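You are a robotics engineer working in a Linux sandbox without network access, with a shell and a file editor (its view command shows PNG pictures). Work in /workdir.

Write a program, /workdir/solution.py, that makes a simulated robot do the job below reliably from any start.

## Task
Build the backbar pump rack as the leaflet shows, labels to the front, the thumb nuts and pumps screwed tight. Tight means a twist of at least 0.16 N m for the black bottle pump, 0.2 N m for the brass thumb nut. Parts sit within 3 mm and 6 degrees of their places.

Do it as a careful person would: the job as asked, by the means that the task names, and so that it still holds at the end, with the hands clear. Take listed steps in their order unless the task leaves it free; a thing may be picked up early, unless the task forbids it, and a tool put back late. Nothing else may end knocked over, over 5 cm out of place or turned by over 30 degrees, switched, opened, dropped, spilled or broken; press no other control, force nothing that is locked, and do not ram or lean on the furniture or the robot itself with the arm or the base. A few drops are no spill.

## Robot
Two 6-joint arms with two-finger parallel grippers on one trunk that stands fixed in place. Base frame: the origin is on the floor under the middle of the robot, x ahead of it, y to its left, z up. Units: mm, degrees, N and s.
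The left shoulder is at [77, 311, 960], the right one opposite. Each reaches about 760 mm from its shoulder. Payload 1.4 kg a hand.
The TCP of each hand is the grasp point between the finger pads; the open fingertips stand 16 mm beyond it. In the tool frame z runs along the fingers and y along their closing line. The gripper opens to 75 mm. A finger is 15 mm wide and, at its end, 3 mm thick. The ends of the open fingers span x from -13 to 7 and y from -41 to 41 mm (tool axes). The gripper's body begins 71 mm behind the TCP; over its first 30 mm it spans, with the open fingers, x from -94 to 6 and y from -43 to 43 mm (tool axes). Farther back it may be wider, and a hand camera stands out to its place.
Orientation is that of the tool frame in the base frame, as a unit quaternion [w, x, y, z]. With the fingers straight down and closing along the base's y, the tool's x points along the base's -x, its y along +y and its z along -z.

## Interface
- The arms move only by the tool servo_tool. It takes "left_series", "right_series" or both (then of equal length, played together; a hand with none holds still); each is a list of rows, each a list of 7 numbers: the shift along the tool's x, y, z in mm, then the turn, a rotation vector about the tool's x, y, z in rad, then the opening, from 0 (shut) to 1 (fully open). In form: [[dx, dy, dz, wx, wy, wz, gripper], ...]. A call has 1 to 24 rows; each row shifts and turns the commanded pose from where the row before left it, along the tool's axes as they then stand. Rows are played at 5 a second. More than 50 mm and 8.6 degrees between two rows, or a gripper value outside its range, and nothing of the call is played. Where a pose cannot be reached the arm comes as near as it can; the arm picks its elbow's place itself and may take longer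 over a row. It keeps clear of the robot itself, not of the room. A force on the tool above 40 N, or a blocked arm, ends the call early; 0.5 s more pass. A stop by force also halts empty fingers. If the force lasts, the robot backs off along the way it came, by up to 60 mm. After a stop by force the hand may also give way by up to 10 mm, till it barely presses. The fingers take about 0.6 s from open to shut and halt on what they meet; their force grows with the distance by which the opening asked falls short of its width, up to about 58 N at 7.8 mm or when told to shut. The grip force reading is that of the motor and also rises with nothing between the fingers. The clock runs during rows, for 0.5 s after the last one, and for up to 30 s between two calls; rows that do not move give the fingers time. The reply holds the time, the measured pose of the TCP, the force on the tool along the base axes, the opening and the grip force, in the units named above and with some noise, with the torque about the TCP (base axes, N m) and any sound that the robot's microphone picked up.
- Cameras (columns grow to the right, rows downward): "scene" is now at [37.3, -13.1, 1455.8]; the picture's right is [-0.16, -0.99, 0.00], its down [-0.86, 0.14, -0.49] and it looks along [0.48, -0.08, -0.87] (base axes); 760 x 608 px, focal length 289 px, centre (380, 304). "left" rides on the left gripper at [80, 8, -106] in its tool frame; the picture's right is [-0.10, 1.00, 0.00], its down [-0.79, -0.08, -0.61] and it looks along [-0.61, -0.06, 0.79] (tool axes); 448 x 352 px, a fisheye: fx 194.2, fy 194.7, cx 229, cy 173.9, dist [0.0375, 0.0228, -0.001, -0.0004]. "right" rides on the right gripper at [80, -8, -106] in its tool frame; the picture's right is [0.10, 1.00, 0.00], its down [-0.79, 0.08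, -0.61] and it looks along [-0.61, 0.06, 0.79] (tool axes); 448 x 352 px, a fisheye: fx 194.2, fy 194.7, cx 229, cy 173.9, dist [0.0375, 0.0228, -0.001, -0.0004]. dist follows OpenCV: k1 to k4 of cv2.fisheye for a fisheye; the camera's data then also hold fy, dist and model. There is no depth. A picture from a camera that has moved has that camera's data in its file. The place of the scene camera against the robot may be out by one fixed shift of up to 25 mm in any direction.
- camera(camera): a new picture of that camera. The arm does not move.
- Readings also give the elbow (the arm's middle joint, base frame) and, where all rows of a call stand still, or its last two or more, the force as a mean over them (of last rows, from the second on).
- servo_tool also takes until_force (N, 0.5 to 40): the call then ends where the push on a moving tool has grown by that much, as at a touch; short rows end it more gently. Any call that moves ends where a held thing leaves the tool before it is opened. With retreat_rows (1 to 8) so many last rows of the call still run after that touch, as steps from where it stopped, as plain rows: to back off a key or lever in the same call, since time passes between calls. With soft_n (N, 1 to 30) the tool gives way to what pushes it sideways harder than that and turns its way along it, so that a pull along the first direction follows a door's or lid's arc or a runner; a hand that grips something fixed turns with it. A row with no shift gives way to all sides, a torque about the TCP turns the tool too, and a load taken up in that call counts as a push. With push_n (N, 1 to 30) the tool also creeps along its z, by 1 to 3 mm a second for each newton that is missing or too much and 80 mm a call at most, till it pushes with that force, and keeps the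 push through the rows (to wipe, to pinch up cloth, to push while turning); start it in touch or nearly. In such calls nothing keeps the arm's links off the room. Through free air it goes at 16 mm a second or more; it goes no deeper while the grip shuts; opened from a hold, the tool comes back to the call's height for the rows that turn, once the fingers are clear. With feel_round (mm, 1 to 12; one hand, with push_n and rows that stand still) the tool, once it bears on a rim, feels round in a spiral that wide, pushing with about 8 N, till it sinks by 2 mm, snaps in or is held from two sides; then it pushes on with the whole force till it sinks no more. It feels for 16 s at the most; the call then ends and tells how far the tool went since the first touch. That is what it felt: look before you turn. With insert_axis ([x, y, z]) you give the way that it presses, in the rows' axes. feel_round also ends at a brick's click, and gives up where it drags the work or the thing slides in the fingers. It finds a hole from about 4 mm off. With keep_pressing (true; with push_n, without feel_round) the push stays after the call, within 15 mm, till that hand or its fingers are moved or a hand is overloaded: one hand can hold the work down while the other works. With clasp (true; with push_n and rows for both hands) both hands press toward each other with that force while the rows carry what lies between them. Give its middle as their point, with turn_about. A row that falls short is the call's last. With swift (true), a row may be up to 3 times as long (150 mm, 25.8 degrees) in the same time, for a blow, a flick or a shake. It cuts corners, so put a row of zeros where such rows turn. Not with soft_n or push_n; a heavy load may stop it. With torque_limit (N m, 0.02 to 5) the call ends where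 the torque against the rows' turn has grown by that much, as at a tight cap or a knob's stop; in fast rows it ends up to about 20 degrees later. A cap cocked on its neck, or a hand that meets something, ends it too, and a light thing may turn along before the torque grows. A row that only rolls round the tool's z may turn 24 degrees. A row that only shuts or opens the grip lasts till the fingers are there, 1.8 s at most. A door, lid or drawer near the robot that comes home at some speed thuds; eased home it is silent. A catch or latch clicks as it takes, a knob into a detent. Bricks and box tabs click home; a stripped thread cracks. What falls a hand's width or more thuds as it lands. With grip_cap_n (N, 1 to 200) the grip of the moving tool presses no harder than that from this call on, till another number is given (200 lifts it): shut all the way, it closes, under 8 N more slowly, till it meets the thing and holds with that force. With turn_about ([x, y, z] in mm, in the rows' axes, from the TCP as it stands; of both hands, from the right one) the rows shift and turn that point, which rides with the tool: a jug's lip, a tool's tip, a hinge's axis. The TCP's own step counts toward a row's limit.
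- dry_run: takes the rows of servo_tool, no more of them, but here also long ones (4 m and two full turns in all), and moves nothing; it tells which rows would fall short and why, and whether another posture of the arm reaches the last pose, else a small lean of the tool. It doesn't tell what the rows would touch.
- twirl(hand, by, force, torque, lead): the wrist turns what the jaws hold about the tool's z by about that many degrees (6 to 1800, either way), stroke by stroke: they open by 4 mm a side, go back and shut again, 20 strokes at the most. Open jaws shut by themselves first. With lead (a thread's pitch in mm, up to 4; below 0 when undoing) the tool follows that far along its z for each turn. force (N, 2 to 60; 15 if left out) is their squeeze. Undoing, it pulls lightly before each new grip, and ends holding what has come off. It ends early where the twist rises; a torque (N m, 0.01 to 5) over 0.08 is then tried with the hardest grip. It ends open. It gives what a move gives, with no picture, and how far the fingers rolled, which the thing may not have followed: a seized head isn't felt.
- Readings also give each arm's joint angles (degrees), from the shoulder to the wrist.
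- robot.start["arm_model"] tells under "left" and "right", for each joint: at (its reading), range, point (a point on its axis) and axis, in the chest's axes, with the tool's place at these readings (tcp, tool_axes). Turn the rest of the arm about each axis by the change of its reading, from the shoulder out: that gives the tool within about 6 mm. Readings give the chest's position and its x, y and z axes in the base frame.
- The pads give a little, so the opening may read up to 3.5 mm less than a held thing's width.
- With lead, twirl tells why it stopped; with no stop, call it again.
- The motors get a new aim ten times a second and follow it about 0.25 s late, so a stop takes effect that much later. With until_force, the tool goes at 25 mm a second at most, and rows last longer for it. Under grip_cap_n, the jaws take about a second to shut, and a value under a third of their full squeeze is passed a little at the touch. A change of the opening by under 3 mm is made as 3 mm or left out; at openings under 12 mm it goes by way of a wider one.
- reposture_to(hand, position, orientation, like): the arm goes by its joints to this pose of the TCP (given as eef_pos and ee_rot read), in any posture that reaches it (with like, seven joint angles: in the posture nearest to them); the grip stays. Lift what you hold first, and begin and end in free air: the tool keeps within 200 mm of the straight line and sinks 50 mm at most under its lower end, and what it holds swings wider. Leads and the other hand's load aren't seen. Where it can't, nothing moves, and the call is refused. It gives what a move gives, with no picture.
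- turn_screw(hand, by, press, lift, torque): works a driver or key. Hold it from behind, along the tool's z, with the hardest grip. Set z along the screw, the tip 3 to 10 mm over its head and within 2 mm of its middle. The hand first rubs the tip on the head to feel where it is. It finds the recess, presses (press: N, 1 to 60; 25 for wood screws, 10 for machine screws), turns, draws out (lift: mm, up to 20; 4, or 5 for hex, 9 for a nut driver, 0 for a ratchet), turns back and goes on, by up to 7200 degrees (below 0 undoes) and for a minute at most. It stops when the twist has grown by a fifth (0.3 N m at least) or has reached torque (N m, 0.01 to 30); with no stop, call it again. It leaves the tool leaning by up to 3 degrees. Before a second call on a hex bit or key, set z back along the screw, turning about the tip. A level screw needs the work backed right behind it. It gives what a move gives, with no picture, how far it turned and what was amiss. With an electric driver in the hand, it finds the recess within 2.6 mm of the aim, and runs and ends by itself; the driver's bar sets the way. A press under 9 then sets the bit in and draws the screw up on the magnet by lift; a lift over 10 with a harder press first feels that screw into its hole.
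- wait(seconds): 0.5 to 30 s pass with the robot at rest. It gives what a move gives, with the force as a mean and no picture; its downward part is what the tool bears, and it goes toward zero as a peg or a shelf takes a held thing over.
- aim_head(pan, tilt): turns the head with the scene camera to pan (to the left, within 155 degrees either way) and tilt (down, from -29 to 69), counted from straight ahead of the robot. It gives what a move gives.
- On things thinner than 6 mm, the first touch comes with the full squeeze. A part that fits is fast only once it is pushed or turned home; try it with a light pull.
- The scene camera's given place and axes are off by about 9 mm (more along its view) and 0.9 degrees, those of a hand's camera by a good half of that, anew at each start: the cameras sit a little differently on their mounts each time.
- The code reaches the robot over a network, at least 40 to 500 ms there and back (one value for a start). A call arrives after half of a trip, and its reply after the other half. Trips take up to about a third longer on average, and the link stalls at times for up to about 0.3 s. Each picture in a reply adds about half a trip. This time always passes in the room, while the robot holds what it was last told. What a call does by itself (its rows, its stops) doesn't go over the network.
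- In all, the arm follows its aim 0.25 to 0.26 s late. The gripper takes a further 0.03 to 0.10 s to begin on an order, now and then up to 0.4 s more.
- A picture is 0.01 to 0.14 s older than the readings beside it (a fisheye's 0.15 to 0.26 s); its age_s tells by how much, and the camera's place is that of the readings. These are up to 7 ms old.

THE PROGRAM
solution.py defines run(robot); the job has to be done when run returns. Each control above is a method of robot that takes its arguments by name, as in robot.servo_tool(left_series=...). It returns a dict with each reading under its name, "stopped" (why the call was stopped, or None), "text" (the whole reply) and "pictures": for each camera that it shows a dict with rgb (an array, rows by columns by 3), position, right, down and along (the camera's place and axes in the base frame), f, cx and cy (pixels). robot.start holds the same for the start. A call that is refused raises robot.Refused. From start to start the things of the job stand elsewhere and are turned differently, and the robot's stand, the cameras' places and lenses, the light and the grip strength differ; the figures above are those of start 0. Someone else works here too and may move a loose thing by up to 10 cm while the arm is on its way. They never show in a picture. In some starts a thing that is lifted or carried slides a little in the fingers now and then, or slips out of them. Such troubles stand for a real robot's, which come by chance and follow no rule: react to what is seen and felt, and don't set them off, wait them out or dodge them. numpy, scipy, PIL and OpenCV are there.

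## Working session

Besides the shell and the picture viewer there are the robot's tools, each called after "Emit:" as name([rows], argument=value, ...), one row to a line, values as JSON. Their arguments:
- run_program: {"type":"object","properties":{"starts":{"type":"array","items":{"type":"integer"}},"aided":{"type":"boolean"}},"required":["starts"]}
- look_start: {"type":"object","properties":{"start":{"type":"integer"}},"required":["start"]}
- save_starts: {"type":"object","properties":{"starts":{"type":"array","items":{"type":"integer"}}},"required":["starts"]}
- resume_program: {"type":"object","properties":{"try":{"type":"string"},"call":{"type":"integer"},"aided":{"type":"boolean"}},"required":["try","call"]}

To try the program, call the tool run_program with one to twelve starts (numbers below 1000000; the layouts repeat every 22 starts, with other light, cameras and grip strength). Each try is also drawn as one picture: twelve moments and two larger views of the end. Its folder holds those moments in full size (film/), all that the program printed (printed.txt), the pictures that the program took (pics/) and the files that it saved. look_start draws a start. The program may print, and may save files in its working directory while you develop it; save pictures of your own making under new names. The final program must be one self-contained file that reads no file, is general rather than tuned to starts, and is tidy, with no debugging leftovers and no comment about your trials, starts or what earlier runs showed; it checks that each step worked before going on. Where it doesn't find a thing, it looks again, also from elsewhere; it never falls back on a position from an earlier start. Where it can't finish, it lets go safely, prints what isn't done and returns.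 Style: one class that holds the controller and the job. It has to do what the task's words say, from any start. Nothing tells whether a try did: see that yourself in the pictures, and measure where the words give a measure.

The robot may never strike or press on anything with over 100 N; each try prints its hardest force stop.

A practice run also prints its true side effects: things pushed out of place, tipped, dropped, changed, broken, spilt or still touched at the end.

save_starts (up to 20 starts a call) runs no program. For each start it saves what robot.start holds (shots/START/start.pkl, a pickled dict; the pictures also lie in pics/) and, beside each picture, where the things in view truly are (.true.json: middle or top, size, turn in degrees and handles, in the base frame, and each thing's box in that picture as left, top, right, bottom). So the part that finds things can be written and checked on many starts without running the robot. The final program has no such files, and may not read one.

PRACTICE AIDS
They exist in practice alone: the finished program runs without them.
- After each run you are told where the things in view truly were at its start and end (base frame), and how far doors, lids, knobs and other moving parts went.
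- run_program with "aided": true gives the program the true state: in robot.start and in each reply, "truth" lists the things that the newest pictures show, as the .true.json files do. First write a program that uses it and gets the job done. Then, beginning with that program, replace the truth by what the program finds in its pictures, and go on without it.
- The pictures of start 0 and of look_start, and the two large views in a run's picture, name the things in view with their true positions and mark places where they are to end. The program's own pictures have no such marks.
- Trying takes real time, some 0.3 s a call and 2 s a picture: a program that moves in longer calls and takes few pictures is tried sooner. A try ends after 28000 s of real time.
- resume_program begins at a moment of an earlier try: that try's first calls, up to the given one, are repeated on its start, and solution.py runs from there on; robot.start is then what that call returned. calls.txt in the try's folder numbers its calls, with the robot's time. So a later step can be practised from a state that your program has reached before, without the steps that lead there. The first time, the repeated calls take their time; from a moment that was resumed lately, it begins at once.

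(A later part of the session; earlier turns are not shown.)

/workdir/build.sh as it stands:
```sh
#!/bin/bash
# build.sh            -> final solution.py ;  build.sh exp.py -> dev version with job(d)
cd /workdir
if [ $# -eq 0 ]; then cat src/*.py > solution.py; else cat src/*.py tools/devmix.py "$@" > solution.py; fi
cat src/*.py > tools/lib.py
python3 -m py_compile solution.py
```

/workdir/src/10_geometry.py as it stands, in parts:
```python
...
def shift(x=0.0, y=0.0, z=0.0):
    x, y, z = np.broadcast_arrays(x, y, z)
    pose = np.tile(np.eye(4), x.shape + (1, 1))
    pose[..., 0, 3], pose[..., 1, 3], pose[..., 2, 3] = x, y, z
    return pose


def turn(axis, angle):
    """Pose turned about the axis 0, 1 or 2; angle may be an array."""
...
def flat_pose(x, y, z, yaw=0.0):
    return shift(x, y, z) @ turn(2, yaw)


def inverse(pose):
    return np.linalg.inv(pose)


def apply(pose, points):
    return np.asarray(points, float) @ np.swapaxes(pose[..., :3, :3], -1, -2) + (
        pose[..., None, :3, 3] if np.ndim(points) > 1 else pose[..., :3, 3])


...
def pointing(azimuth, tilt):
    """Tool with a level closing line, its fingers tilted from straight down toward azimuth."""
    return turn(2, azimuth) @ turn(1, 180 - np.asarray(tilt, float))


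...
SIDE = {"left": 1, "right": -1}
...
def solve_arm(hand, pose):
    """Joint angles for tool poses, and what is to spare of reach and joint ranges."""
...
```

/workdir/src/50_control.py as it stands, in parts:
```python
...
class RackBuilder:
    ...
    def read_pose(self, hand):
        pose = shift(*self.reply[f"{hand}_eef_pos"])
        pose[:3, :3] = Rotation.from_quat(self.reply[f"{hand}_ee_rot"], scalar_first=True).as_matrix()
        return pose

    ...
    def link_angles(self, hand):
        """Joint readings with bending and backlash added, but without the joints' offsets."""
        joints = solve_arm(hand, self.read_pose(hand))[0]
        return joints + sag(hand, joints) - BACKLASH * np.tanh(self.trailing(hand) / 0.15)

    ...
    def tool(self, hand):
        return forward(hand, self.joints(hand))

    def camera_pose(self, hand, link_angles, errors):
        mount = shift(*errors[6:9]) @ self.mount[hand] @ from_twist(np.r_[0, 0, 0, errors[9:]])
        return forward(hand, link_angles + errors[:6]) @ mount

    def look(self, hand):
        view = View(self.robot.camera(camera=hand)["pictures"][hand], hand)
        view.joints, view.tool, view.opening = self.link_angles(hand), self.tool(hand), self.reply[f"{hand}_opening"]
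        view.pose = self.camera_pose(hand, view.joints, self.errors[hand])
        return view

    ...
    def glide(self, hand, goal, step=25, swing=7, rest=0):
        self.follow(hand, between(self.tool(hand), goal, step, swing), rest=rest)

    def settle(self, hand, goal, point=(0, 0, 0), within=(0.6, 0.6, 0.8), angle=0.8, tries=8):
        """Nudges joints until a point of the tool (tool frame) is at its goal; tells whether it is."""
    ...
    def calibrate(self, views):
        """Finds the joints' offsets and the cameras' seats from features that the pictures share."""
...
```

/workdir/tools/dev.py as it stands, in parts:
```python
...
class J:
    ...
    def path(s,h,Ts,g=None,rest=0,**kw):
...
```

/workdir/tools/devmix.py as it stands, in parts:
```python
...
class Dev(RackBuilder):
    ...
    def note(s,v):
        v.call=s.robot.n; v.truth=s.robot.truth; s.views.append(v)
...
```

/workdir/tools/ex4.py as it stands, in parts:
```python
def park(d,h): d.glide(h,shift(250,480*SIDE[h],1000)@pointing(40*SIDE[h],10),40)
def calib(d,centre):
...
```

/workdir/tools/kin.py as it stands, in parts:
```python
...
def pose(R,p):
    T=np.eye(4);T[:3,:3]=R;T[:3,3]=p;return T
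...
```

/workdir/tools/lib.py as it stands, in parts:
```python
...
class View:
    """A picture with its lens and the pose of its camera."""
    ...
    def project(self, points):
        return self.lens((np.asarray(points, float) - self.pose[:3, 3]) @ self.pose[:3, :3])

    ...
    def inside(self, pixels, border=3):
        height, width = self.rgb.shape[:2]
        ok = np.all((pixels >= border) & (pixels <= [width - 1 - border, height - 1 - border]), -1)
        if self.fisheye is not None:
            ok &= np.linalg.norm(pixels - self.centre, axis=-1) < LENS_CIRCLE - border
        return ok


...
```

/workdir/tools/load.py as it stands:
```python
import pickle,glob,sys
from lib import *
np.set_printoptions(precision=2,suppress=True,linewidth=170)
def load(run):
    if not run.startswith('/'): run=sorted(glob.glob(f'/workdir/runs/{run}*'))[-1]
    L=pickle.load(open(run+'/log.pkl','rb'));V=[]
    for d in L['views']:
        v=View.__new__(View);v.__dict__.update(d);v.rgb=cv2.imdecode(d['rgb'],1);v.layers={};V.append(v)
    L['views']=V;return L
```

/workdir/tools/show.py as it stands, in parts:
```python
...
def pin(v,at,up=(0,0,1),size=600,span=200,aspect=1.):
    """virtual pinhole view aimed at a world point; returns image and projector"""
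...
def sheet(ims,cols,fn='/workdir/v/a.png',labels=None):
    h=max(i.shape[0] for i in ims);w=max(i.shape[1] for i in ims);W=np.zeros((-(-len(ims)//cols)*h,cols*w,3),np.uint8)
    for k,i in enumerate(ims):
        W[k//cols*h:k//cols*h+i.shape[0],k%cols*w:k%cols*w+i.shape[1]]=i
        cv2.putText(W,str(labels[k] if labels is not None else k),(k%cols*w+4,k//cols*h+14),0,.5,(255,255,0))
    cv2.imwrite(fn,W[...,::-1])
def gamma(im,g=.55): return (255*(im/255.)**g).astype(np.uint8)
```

View /workdir/v/a.png

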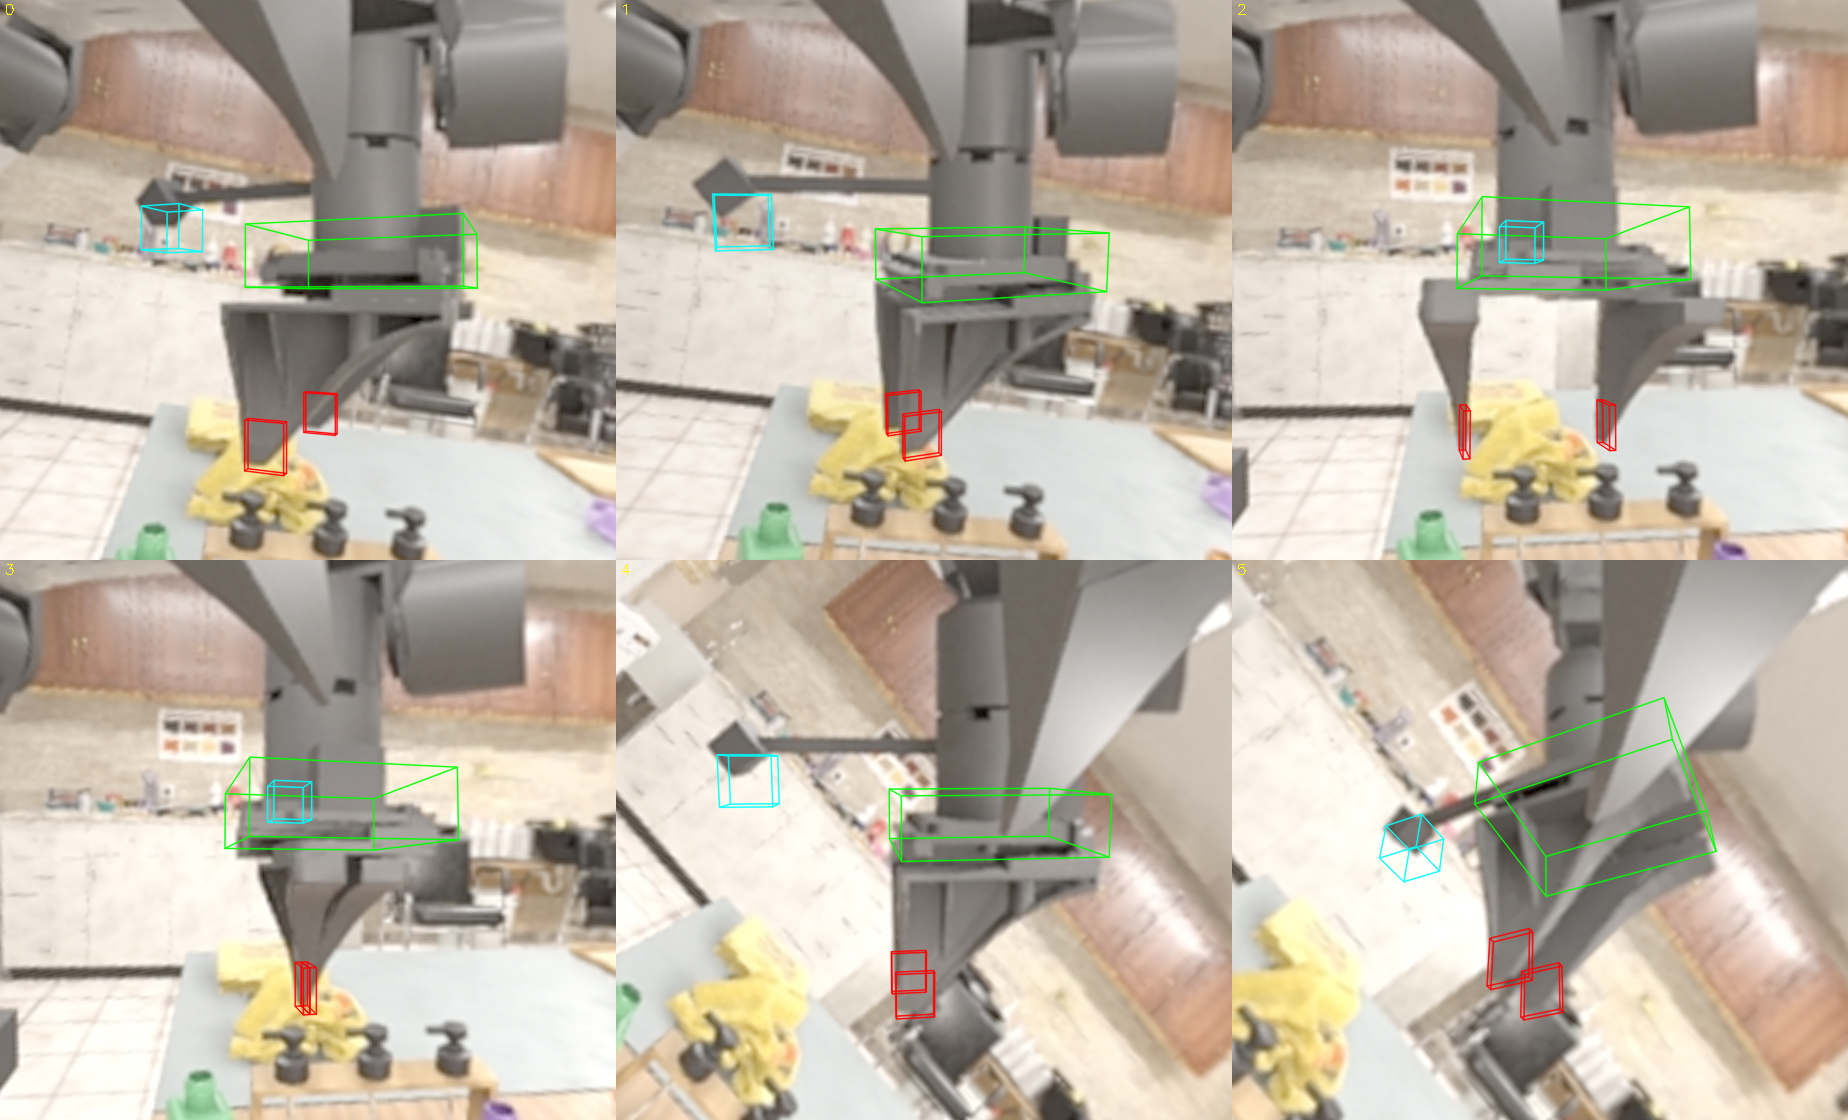

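```bash
cd /workdir
python3 - <<'E'
s=open('/workdir/tools/ex4.py').read()
open('/workdir/tools/exc.py','w').write(s[:s.index('def job')])
E
cat > tools/ex5.py <<'E'
def job(d):
    calib(d,[574,65])
    def peek(h,at,az,tilt,dist,off=12):
        R=pointing(az,tilt);cam=np.array(at)-(R@turn(1,-off))[:3,2]*dist
        T=shift(*(cam-apply(R,[80,8*SIDE[h],-106])))@R
        if solve_arm(h,T)[1]<3: print('unreach',at,az,tilt);return
        c=d.tool(h)
        if np.linalg.norm(c[:3,3]-T[:3,3])>130:
            d.glide(h,shift(z=max(0,930-c[2,3]))@c,40);d.glide(h,shift(z=max(0,930-T[2,3]))@T,40,8)
        d.glide(h,T,30,rest=1);d.look(h).at=at
    h='right'
    for at in [(429,-301,747),(591,-307,750),(560,-200,750),(460,-120,756)]:
        for az,tilt,dist,off in [(0,40,90,0),(-20,25,120,-10),(60,50,110,5)]: peek(h,at,az,tilt,dist,off)
    for az,tilt,dist,off in [(0,45,100,5),(45,35,110,0),(-10,25,130,-15)]: peek(h,(433,30,765),az,tilt,dist,off)
    for at,az,tilt,dist,off in [((520,0,752),10,40,110,-15),((560,-30,750),20,45,130,-10),((615,0,770),10,50,150,-20),((615,-55,850),10,60,110,15),((615,-55,850),45,55,110,10)]: peek(h,at,az,tilt,dist,off)
    c=d.tool(h);d.glide(h,shift(z=100)@c);park(d,h)
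    h='left'
    for at,az,tilt,dist,off in [((479,348,865),0,55,110,10),((479,348,865),-50,55,110,10),((479,348,865),50,55,120,10),((554,348,865),-20,40,130,-10),((411,222,850),-10,45,110,0),((411,222,810),-30,55,150,0),((512,245,850),-10,45,120,-10),((554,348,810),45,55,190,-10),((615,130,770),-20,50,190,-20),((530,130,750),-10,40,190,-20)]: peek(h,at,az,tilt,dist,off)
    c=d.tool(h);d.glide(h,shift(z=60)@c);park(d,h)
    v=View(d.robot.camera(camera='scene')['pictures']['scene']);d.note(v)
E
./build.sh tools/exc.py tools/ex5.py
```

```text
(no output)
```

Emit:
run_program(starts=[7], aided=true)

```text
start 7: the program ran to its end; ended at 146 s after 111 calls; force stops 0; side effects: none; picture: runs/010_start7/film.png
truly, at the start (base frame, mm): purple backbar bottle middle [512.0, 245.0, 801.0], turned -6.0 degrees; purple name tag middle [433.0, 49.0, 763.0], turned -103.0 degrees; orange backbar bottle middle [740.0, 381.0, 801.0], turned -129.0 degrees; orange name tag middle [417.0, -21.0, 763.0], turned -103.0 degrees; green backbar bottle middle [411.0, 222.0, 801.0], turned -129.0 degrees; green name tag middle [449.0, 119.0, 763.0], turned -103.0 degrees; white keeper plate middle [531.0, -126.0, 756.0], turned -5.0 degrees; black drip pan middle [575.0, -200.0, 748.0], turned 2.0 degrees; steel drip grate middle [591.0, -307.0, 752.0], turned 20.0 degrees; black bottle pump middle [479.0, 348.0, 816.0], turned -90.0 degrees; black bottle pump middle [554.0, 348.0, 816.0], turned -90.0 degrees; black bottle pump middle [629.0, 348.0, 816.0], turned -90.0 degrees; brass thumb nut middle [436.0, -187.0, 746.0], turned -97.0 degrees; brass thumb nut middle [429.0, -301.0, 746.0], turned -80.0 degrees; small yellow t-shirt middle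 [538.0, 658.0, 770.0], its own corners (two of the hem, then the upper outer ends) [[522.0, 693.0, 748.0], [520.0, 666.0, 741.0], [452.0, 601.0, 741.0], [638.0, 687.0, 741.0]], the middle of its top edge [563.0, 616.0, 741.0], 21% lying open
truly, at the end (base frame, mm): purple backbar bottle middle [512.0, 245.0, 801.0], turned -6.0 degrees; purple name tag middle [433.0, 49.0, 763.0], turned -103.0 degrees; orange backbar bottle middle [740.0, 381.0, 801.0], turned -129.0 degrees; orange name tag middle [417.0, -21.0, 763.0], turned -103.0 degrees; green backbar bottle middle [411.0, 222.0, 801.0], turned -129.0 degrees; green name tag middle [449.0, 119.0, 763.0], turned -103.0 degrees; white keeper plate middle [531.0, -126.0, 756.0], turned -5.0 degrees; black drip pan middle [575.0, -200.0, 748.0], turned 2.0 degrees; steel drip grate middle [591.0, -307.0, 752.0], turned 20.0 degrees; black bottle pump middle [479.0, 348.0, 816.0], turned -90.0 degrees; black bottle pump middle [554.0, 348.0, 816.0], turned -90.0 degrees; black bottle pump middle [629.0, 348.0, 816.0], turned -90.0 degrees; brass thumb nut middle [436.0, -187.0, 746.0], turned -97.0 degrees; brass thumb nut middle [429.0, -301.0, 746.0], turned -80.0 degrees; small yellow t-shirt middle [538.0, 658.0, 770.0], its own corners (two of the hem, then the upper outer ends) [[522.0, 693.0, 748.0], [520.0, 666.0, 741.0], [452.0, 601.0, 741.0], [638.0, 687.0, 741.0]], the middle of its top edge [563.0, 616.0, 741.0], 21% lying open
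calib 622 0.19590041666342445 3.959324338 {'left': array([-1.36,  0.09, -0.52,  2.19, -2.75,  1.76, -2.52,  2.87, -4.29,  0.12, -0.24, -0.33]), 'right': array([  0.39,   0.29,  -0.9 ,   1.58,   0.4 ,   2.05,  -5.14,  -0.3 , -10.29,  -0.26,   0.05,   0.1 ])}
unreach (591, -307, 750) -20 25
unreach (560, -200, 750) -20 25
unreach (433, 30, 765) -10 25
unreach (615, 0, 770) 10 50
```

```bash
cd /workdir; cat > tools/t.py <<'E'
from show import *
V=[v for v in load('010')['views'] if hasattr(v,'at')]
print(len(V))
ims=[pin(v,v.at,(0,0,1),330,110 if i<2 or i in(15,16,17,18,19) else 150,1.15)[0] for i,v in enumerate(V)]
sheet([gamma(i,.85) for i in ims],5)
E
python3 tools/t.py
```

```text
26
```

View /workdir/v/a.png

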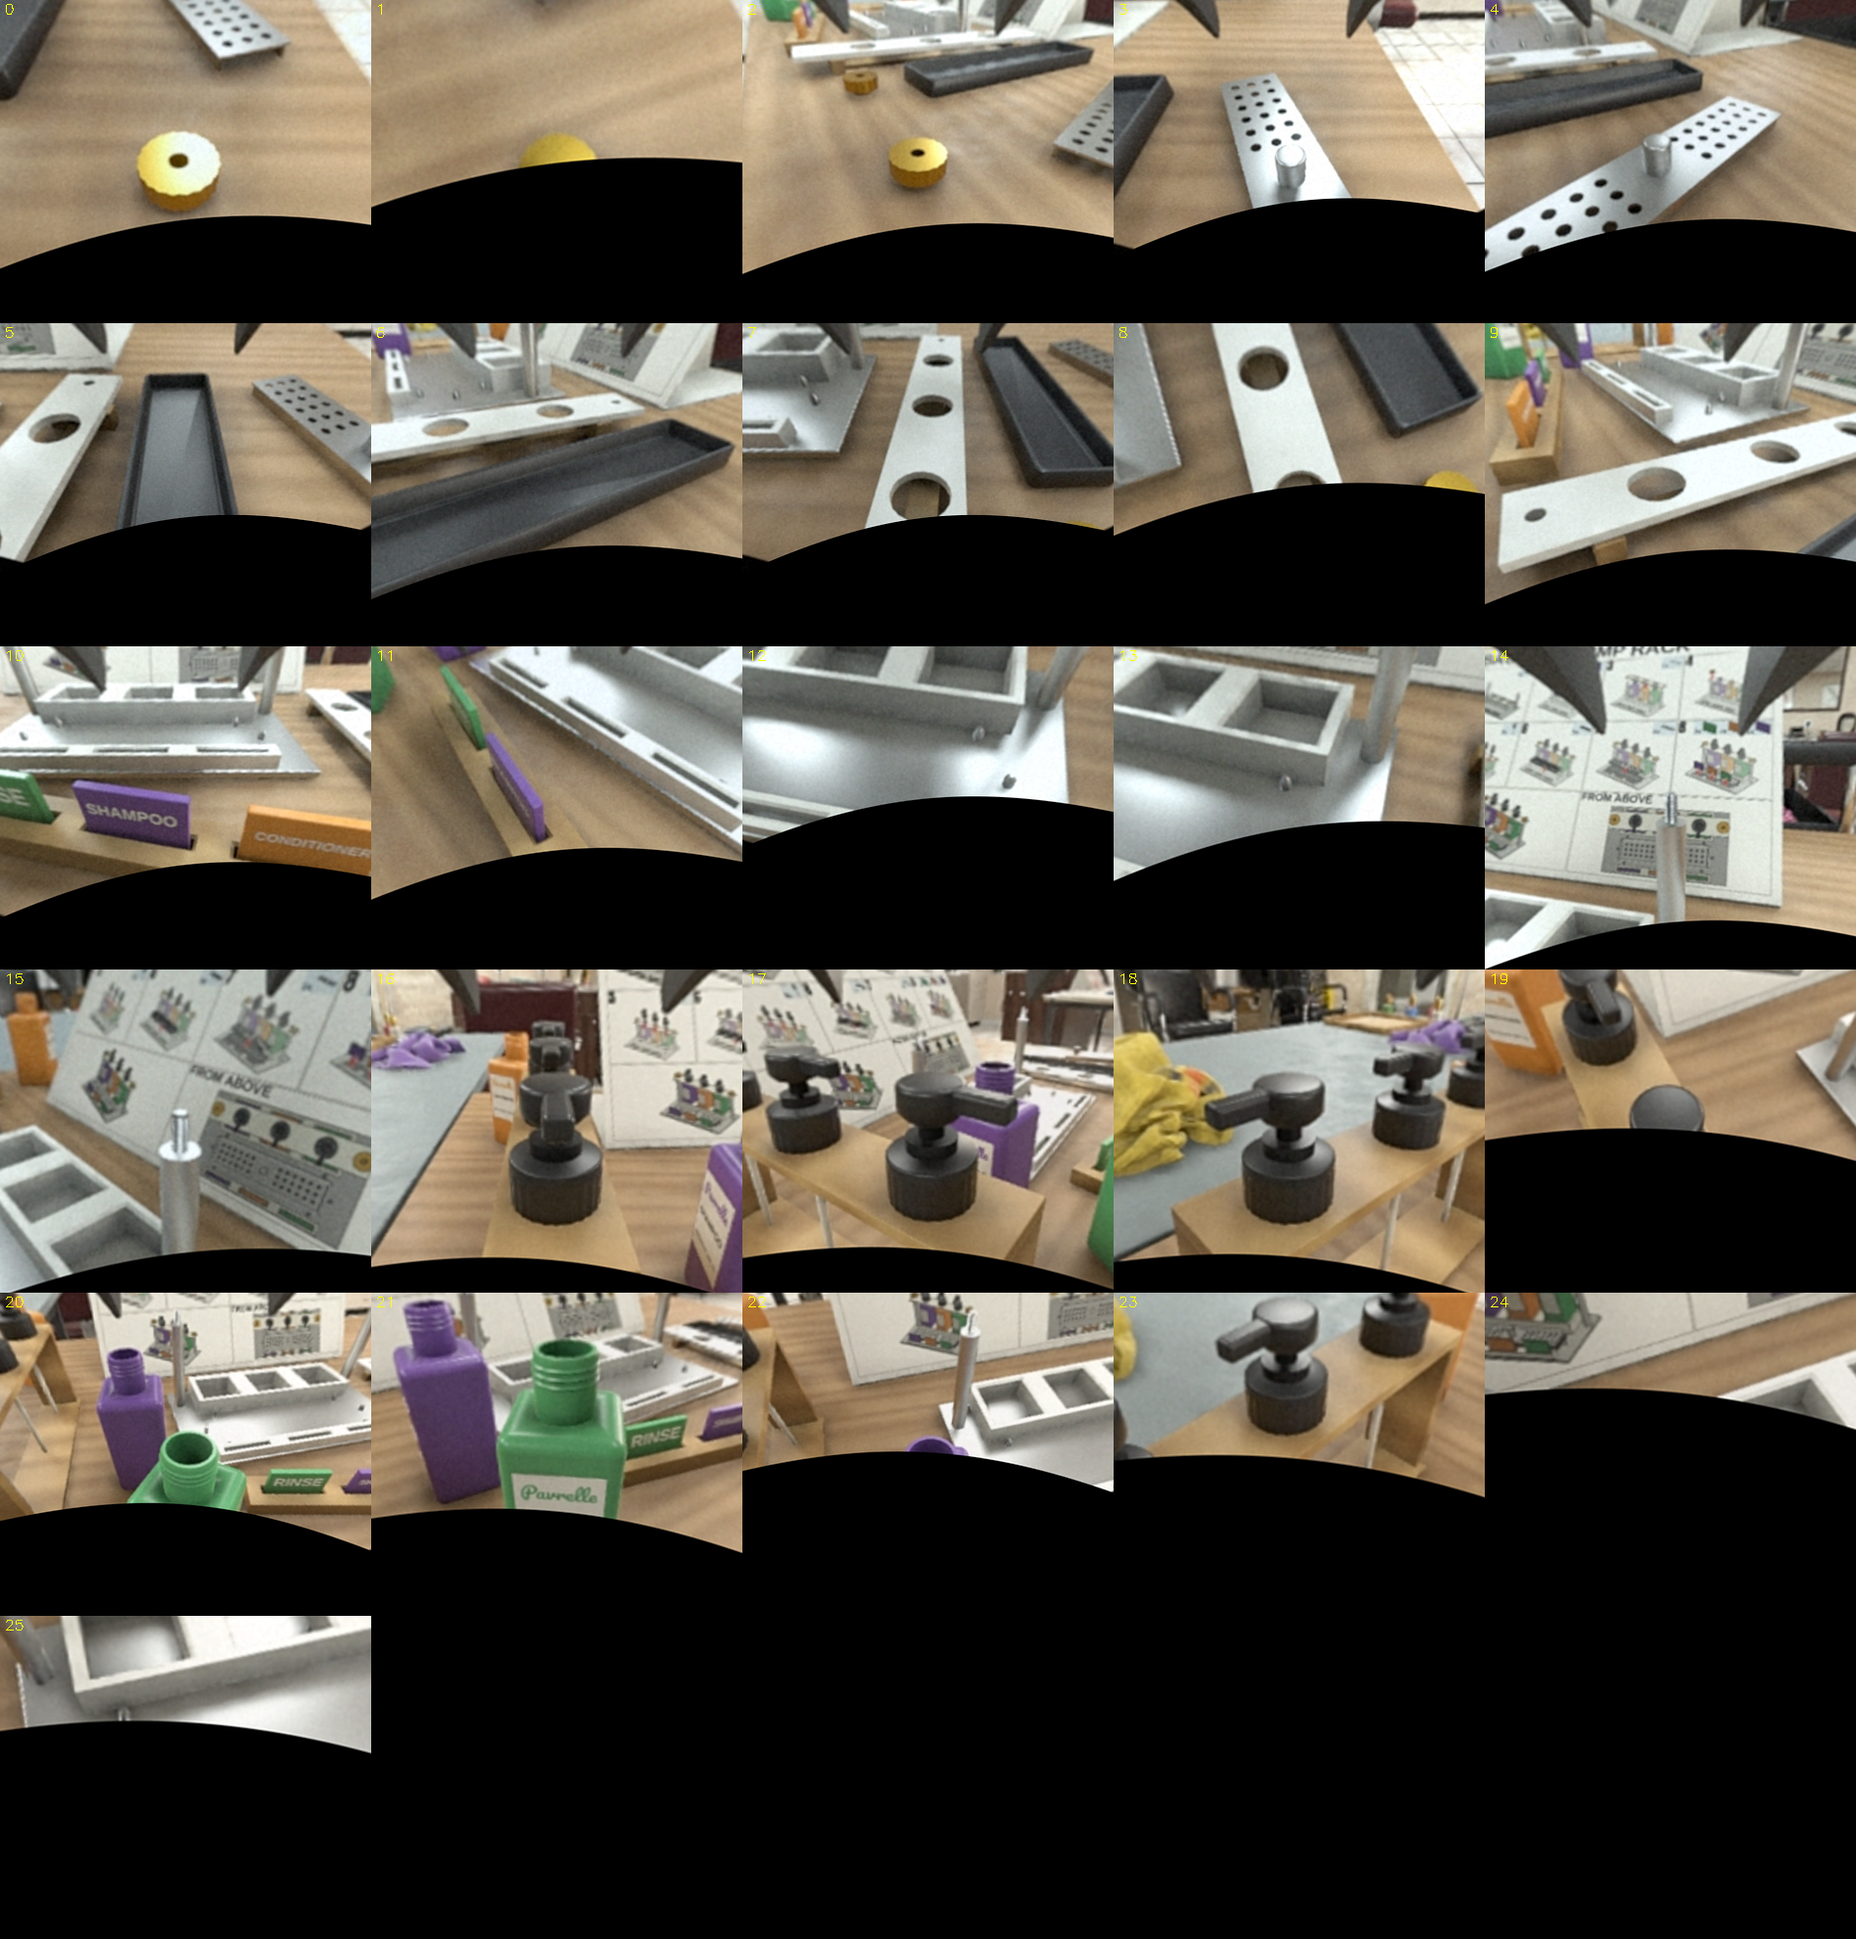

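```bash
cd /workdir; cat > tools/recal.py <<'E'
from load import *
import sys
def rebuilt(L):
    b=RackBuilder.__new__(RackBuilder);b.errors=L['errors'];b.mount=L['mount'];return b
if __name__=='__main__':
    L=load(sys.argv[1]);b=rebuilt(L);V=[v for v in L['views'] if v.hand]
    print(b.errors);P,e=b.calibrate(V);print(len(P),e,b.errors)
    pickle.dump(V,open(f'/workdir/v/views{sys.argv[1]}.pkl','wb'))
E
python3 tools/recal.py 010
python3 - <<'E'
import sys;sys.path.insert(0,'/workdir/tools')
from recal import *
for run,name in [('006_start13','13'),('006_start1','1')]:
    L=[e for e in pickle.load(open(f'/workdir/runs/{run}/log.pkl','rb')) if e['kind']=='pic' and e['h']!='scene']
    b=RackBuilder.__new__(RackBuilder);b.errors={h:np.zeros(12) for h in SIDE};b.mount={};V=[]
    for e in L:
        h=e['h'];b.reply=e['read'];b.aim=e['cmd'];v=View(e['pic'],h);v.joints=b.link_angles(h);v.opening=75;v.truth=e['truth']
        b.mount.setdefault(h,inverse(b.read_pose(h))@v.pose);v.pose=b.camera_pose(h,v.joints,b.errors[h]);V.append(v)
    P,e=b.calibrate(V);print(len(P),e,b.errors);pickle.dump(V,open(f'/workdir/v/views{name}.pkl','wb'))
E
cat >> tools/show.py <<'E'
def ortho(V,F,ar,br,scale=4,axes=(0,1,2),level=0,mind=.35,maxd=330,top=8):
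    """plane of frame F: picture's up = axes[0], left = axes[1]"""
    a=np.arange(ar[1],ar[0],-1/scale);b=np.arange(br[1],br[0],-1/scale)
    P=np.zeros((len(a),len(b),3));P[...,axes[0]]=a[:,None];P[...,axes[1]]=b[None];P[...,axes[2]]=level
    P=apply(F,P.reshape(-1,3)).reshape(P.shape);S=[];Q=[]
    for v in V:
        d=v.pose[:3,3]-P;dist=np.linalg.norm(d,axis=-1);c=np.abs(d@F[:3,axes[2]])/dist
        uv=v.project(P).astype(np.float32);ok=v.inside(uv)&(c>mind)&(dist<maxd)&(uv[...,1]<140+np.abs(np.abs(uv[...,0]-228)-50)*.6)
        if ok.mean()<.05: continue
        S.append(cv2.remap(v.rgb,uv[...,0],uv[...,1],cv2.INTER_CUBIC));Q.append(np.where(ok,(c/dist)**3*1e6,0))
    S=np.array(S,np.float32);Q=np.array(Q,np.float32)
    im=((S*Q[...,None]).sum(0)/(Q.sum(0)[...,None]+1e-9)).clip(0,255).astype(np.uint8)
    for k in range(int(np.ceil(ar[0]/10))*10,int(ar[1]),10):
        r=int((ar[1]-k)*scale);im[r,::6]=(255,0,0);cv2.putText(im,str(k),(0,r+3),0,.33,(255,0,255))
    for k in range(int(np.ceil(br[0]/10))*10,int(br[1]),10):
        c=int((br[1]-k)*scale);im[::6,c]=(255,0,0);cv2.putText(im,str(k),(c-10,im.shape[0]-3),0,.3,(255,0,255))
    return im
E
cat > tools/t.py <<'E'
from show import *
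V=pickle.load(open('v/views13.pkl','rb'));F=flat_pose(524,15,740)
sheet([ortho(V,F,(-85,85),(-145,145),3.2,level=z) for z in (4,14,24,30)],2,labels=[4,14,24,30])
E
python3 tools/t.py
```

```text
{'left': array([-1.36,  0.09, -0.52,  2.19, -2.75,  1.76, -2.52,  2.87, -4.29,  0.12, -0.24, -0.33]), 'right': array([  0.39,   0.29,  -0.9 ,   1.58,   0.4 ,   2.05,  -5.14,  -0.3 , -10.29,  -0.26,   0.05,   0.1 ])}
1257 0.21399750536606138 {'left': array([-1.38,  0.28, -0.43,  1.96, -2.67,  1.71, -1.87,  3.32, -3.86,  0.07, -0.33, -0.4 ]), 'right': array([  0.41,   0.26,  -0.19,   0.96,   0.39,   2.13,  -5.21,  -0.36, -10.63,  -0.29,   0.07,   0.11])}
2146 0.21858962888738268 {'left': array([ 0.78,  0.1 , -0.89, -2.01,  0.38,  2.99,  8.74,  0.82, -2.72,  0.27,  0.34,  0.2 ]), 'right': array([-0.75, -0.05, -0.19, -0.43,  1.24,  3.74,  3.8 , -2.09, -1.01, -0.78, -0.06,  0.08])}
1998 0.23147676401560635 {'left': array([-0.56, -0.02,  0.2 ,  2.03,  0.94,  4.48, -3.89, -2.71, -0.32, -0.22,  0.13,  0.12]), 'right': array([ 1.52,  0.12, -0.13, -0.19,  1.86, -2.38, -4.72,  0.47,  0.42,  0.11, -0.04, -0.08])}
```

View /workdir/v/a.png

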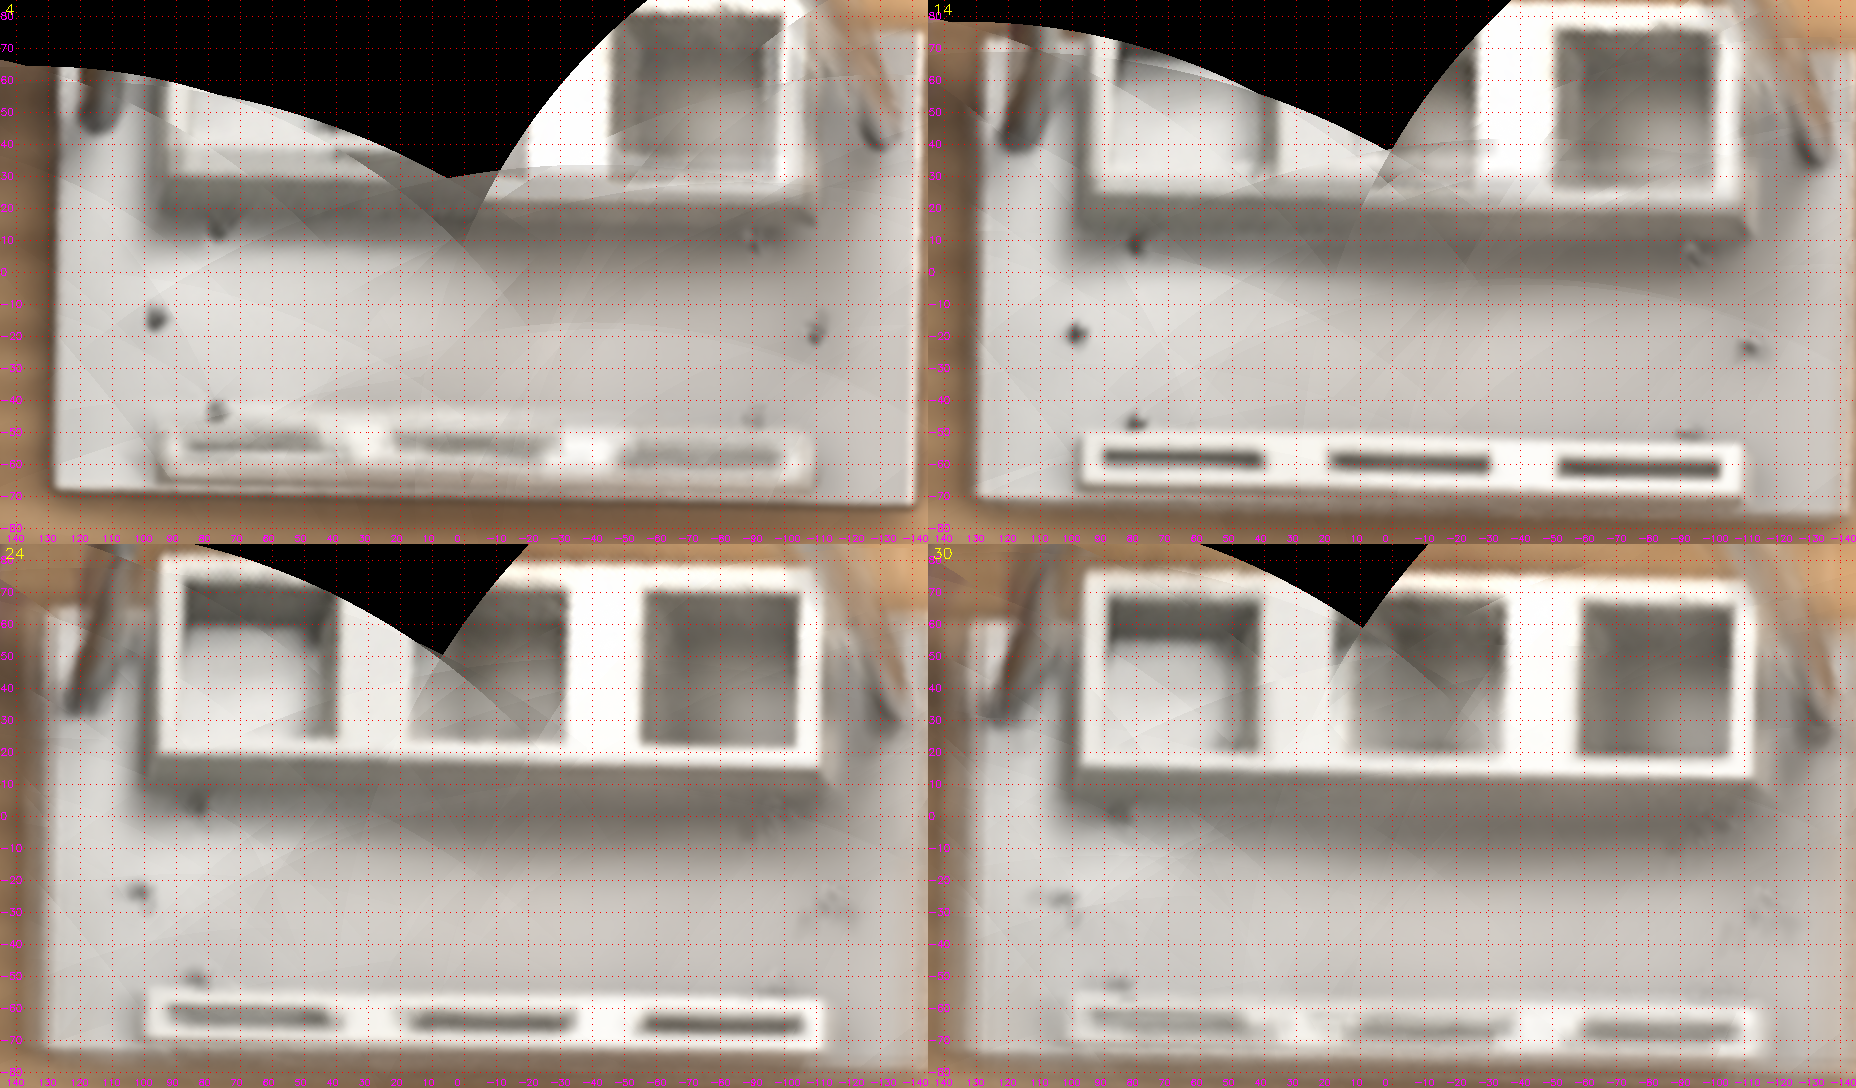

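```bash
cd /workdir && ls && wc -l src/* tools/* && cat build.sh
```

```text
__pycache__
build.sh
mk.sh
pics
runs
shots
solution.py
src
start0
tools
v
  164 src/10_geometry.py
  138 src/20_camera.py
  162 src/50_control.py
   87 tools/ba.py
   26 tools/cam.py
    6 tools/crop.py
   34 tools/dev.py
   32 tools/devmix.py
   39 tools/ex1.py
   23 tools/ex2.py
   23 tools/ex3.py
   31 tools/ex4.py
   20 tools/ex5.py
   12 tools/exc.py
   10 tools/fr1.py
   11 tools/fr2.py
   42 tools/kfit.py
   50 tools/kin.py
   19 tools/kin0.py
   15 tools/lay.py
  464 tools/lib.py
    9 tools/load.py
   19 tools/plot.py
    8 tools/recal.py
   15 tools/sheet.py
   44 tools/show.py
    3 tools/t.py
 1506 total
#!/bin/bash
# build.sh            -> final solution.py ;  build.sh exp.py -> dev version with job(d)
cd /workdir
if [ $# -eq 0 ]; then cat src/*.py > solution.py; else cat src/*.py tools/devmix.py "$@" > solution.py; fi
cat src/*.py > tools/lib.py
python3 -m py_compile solution.py
```

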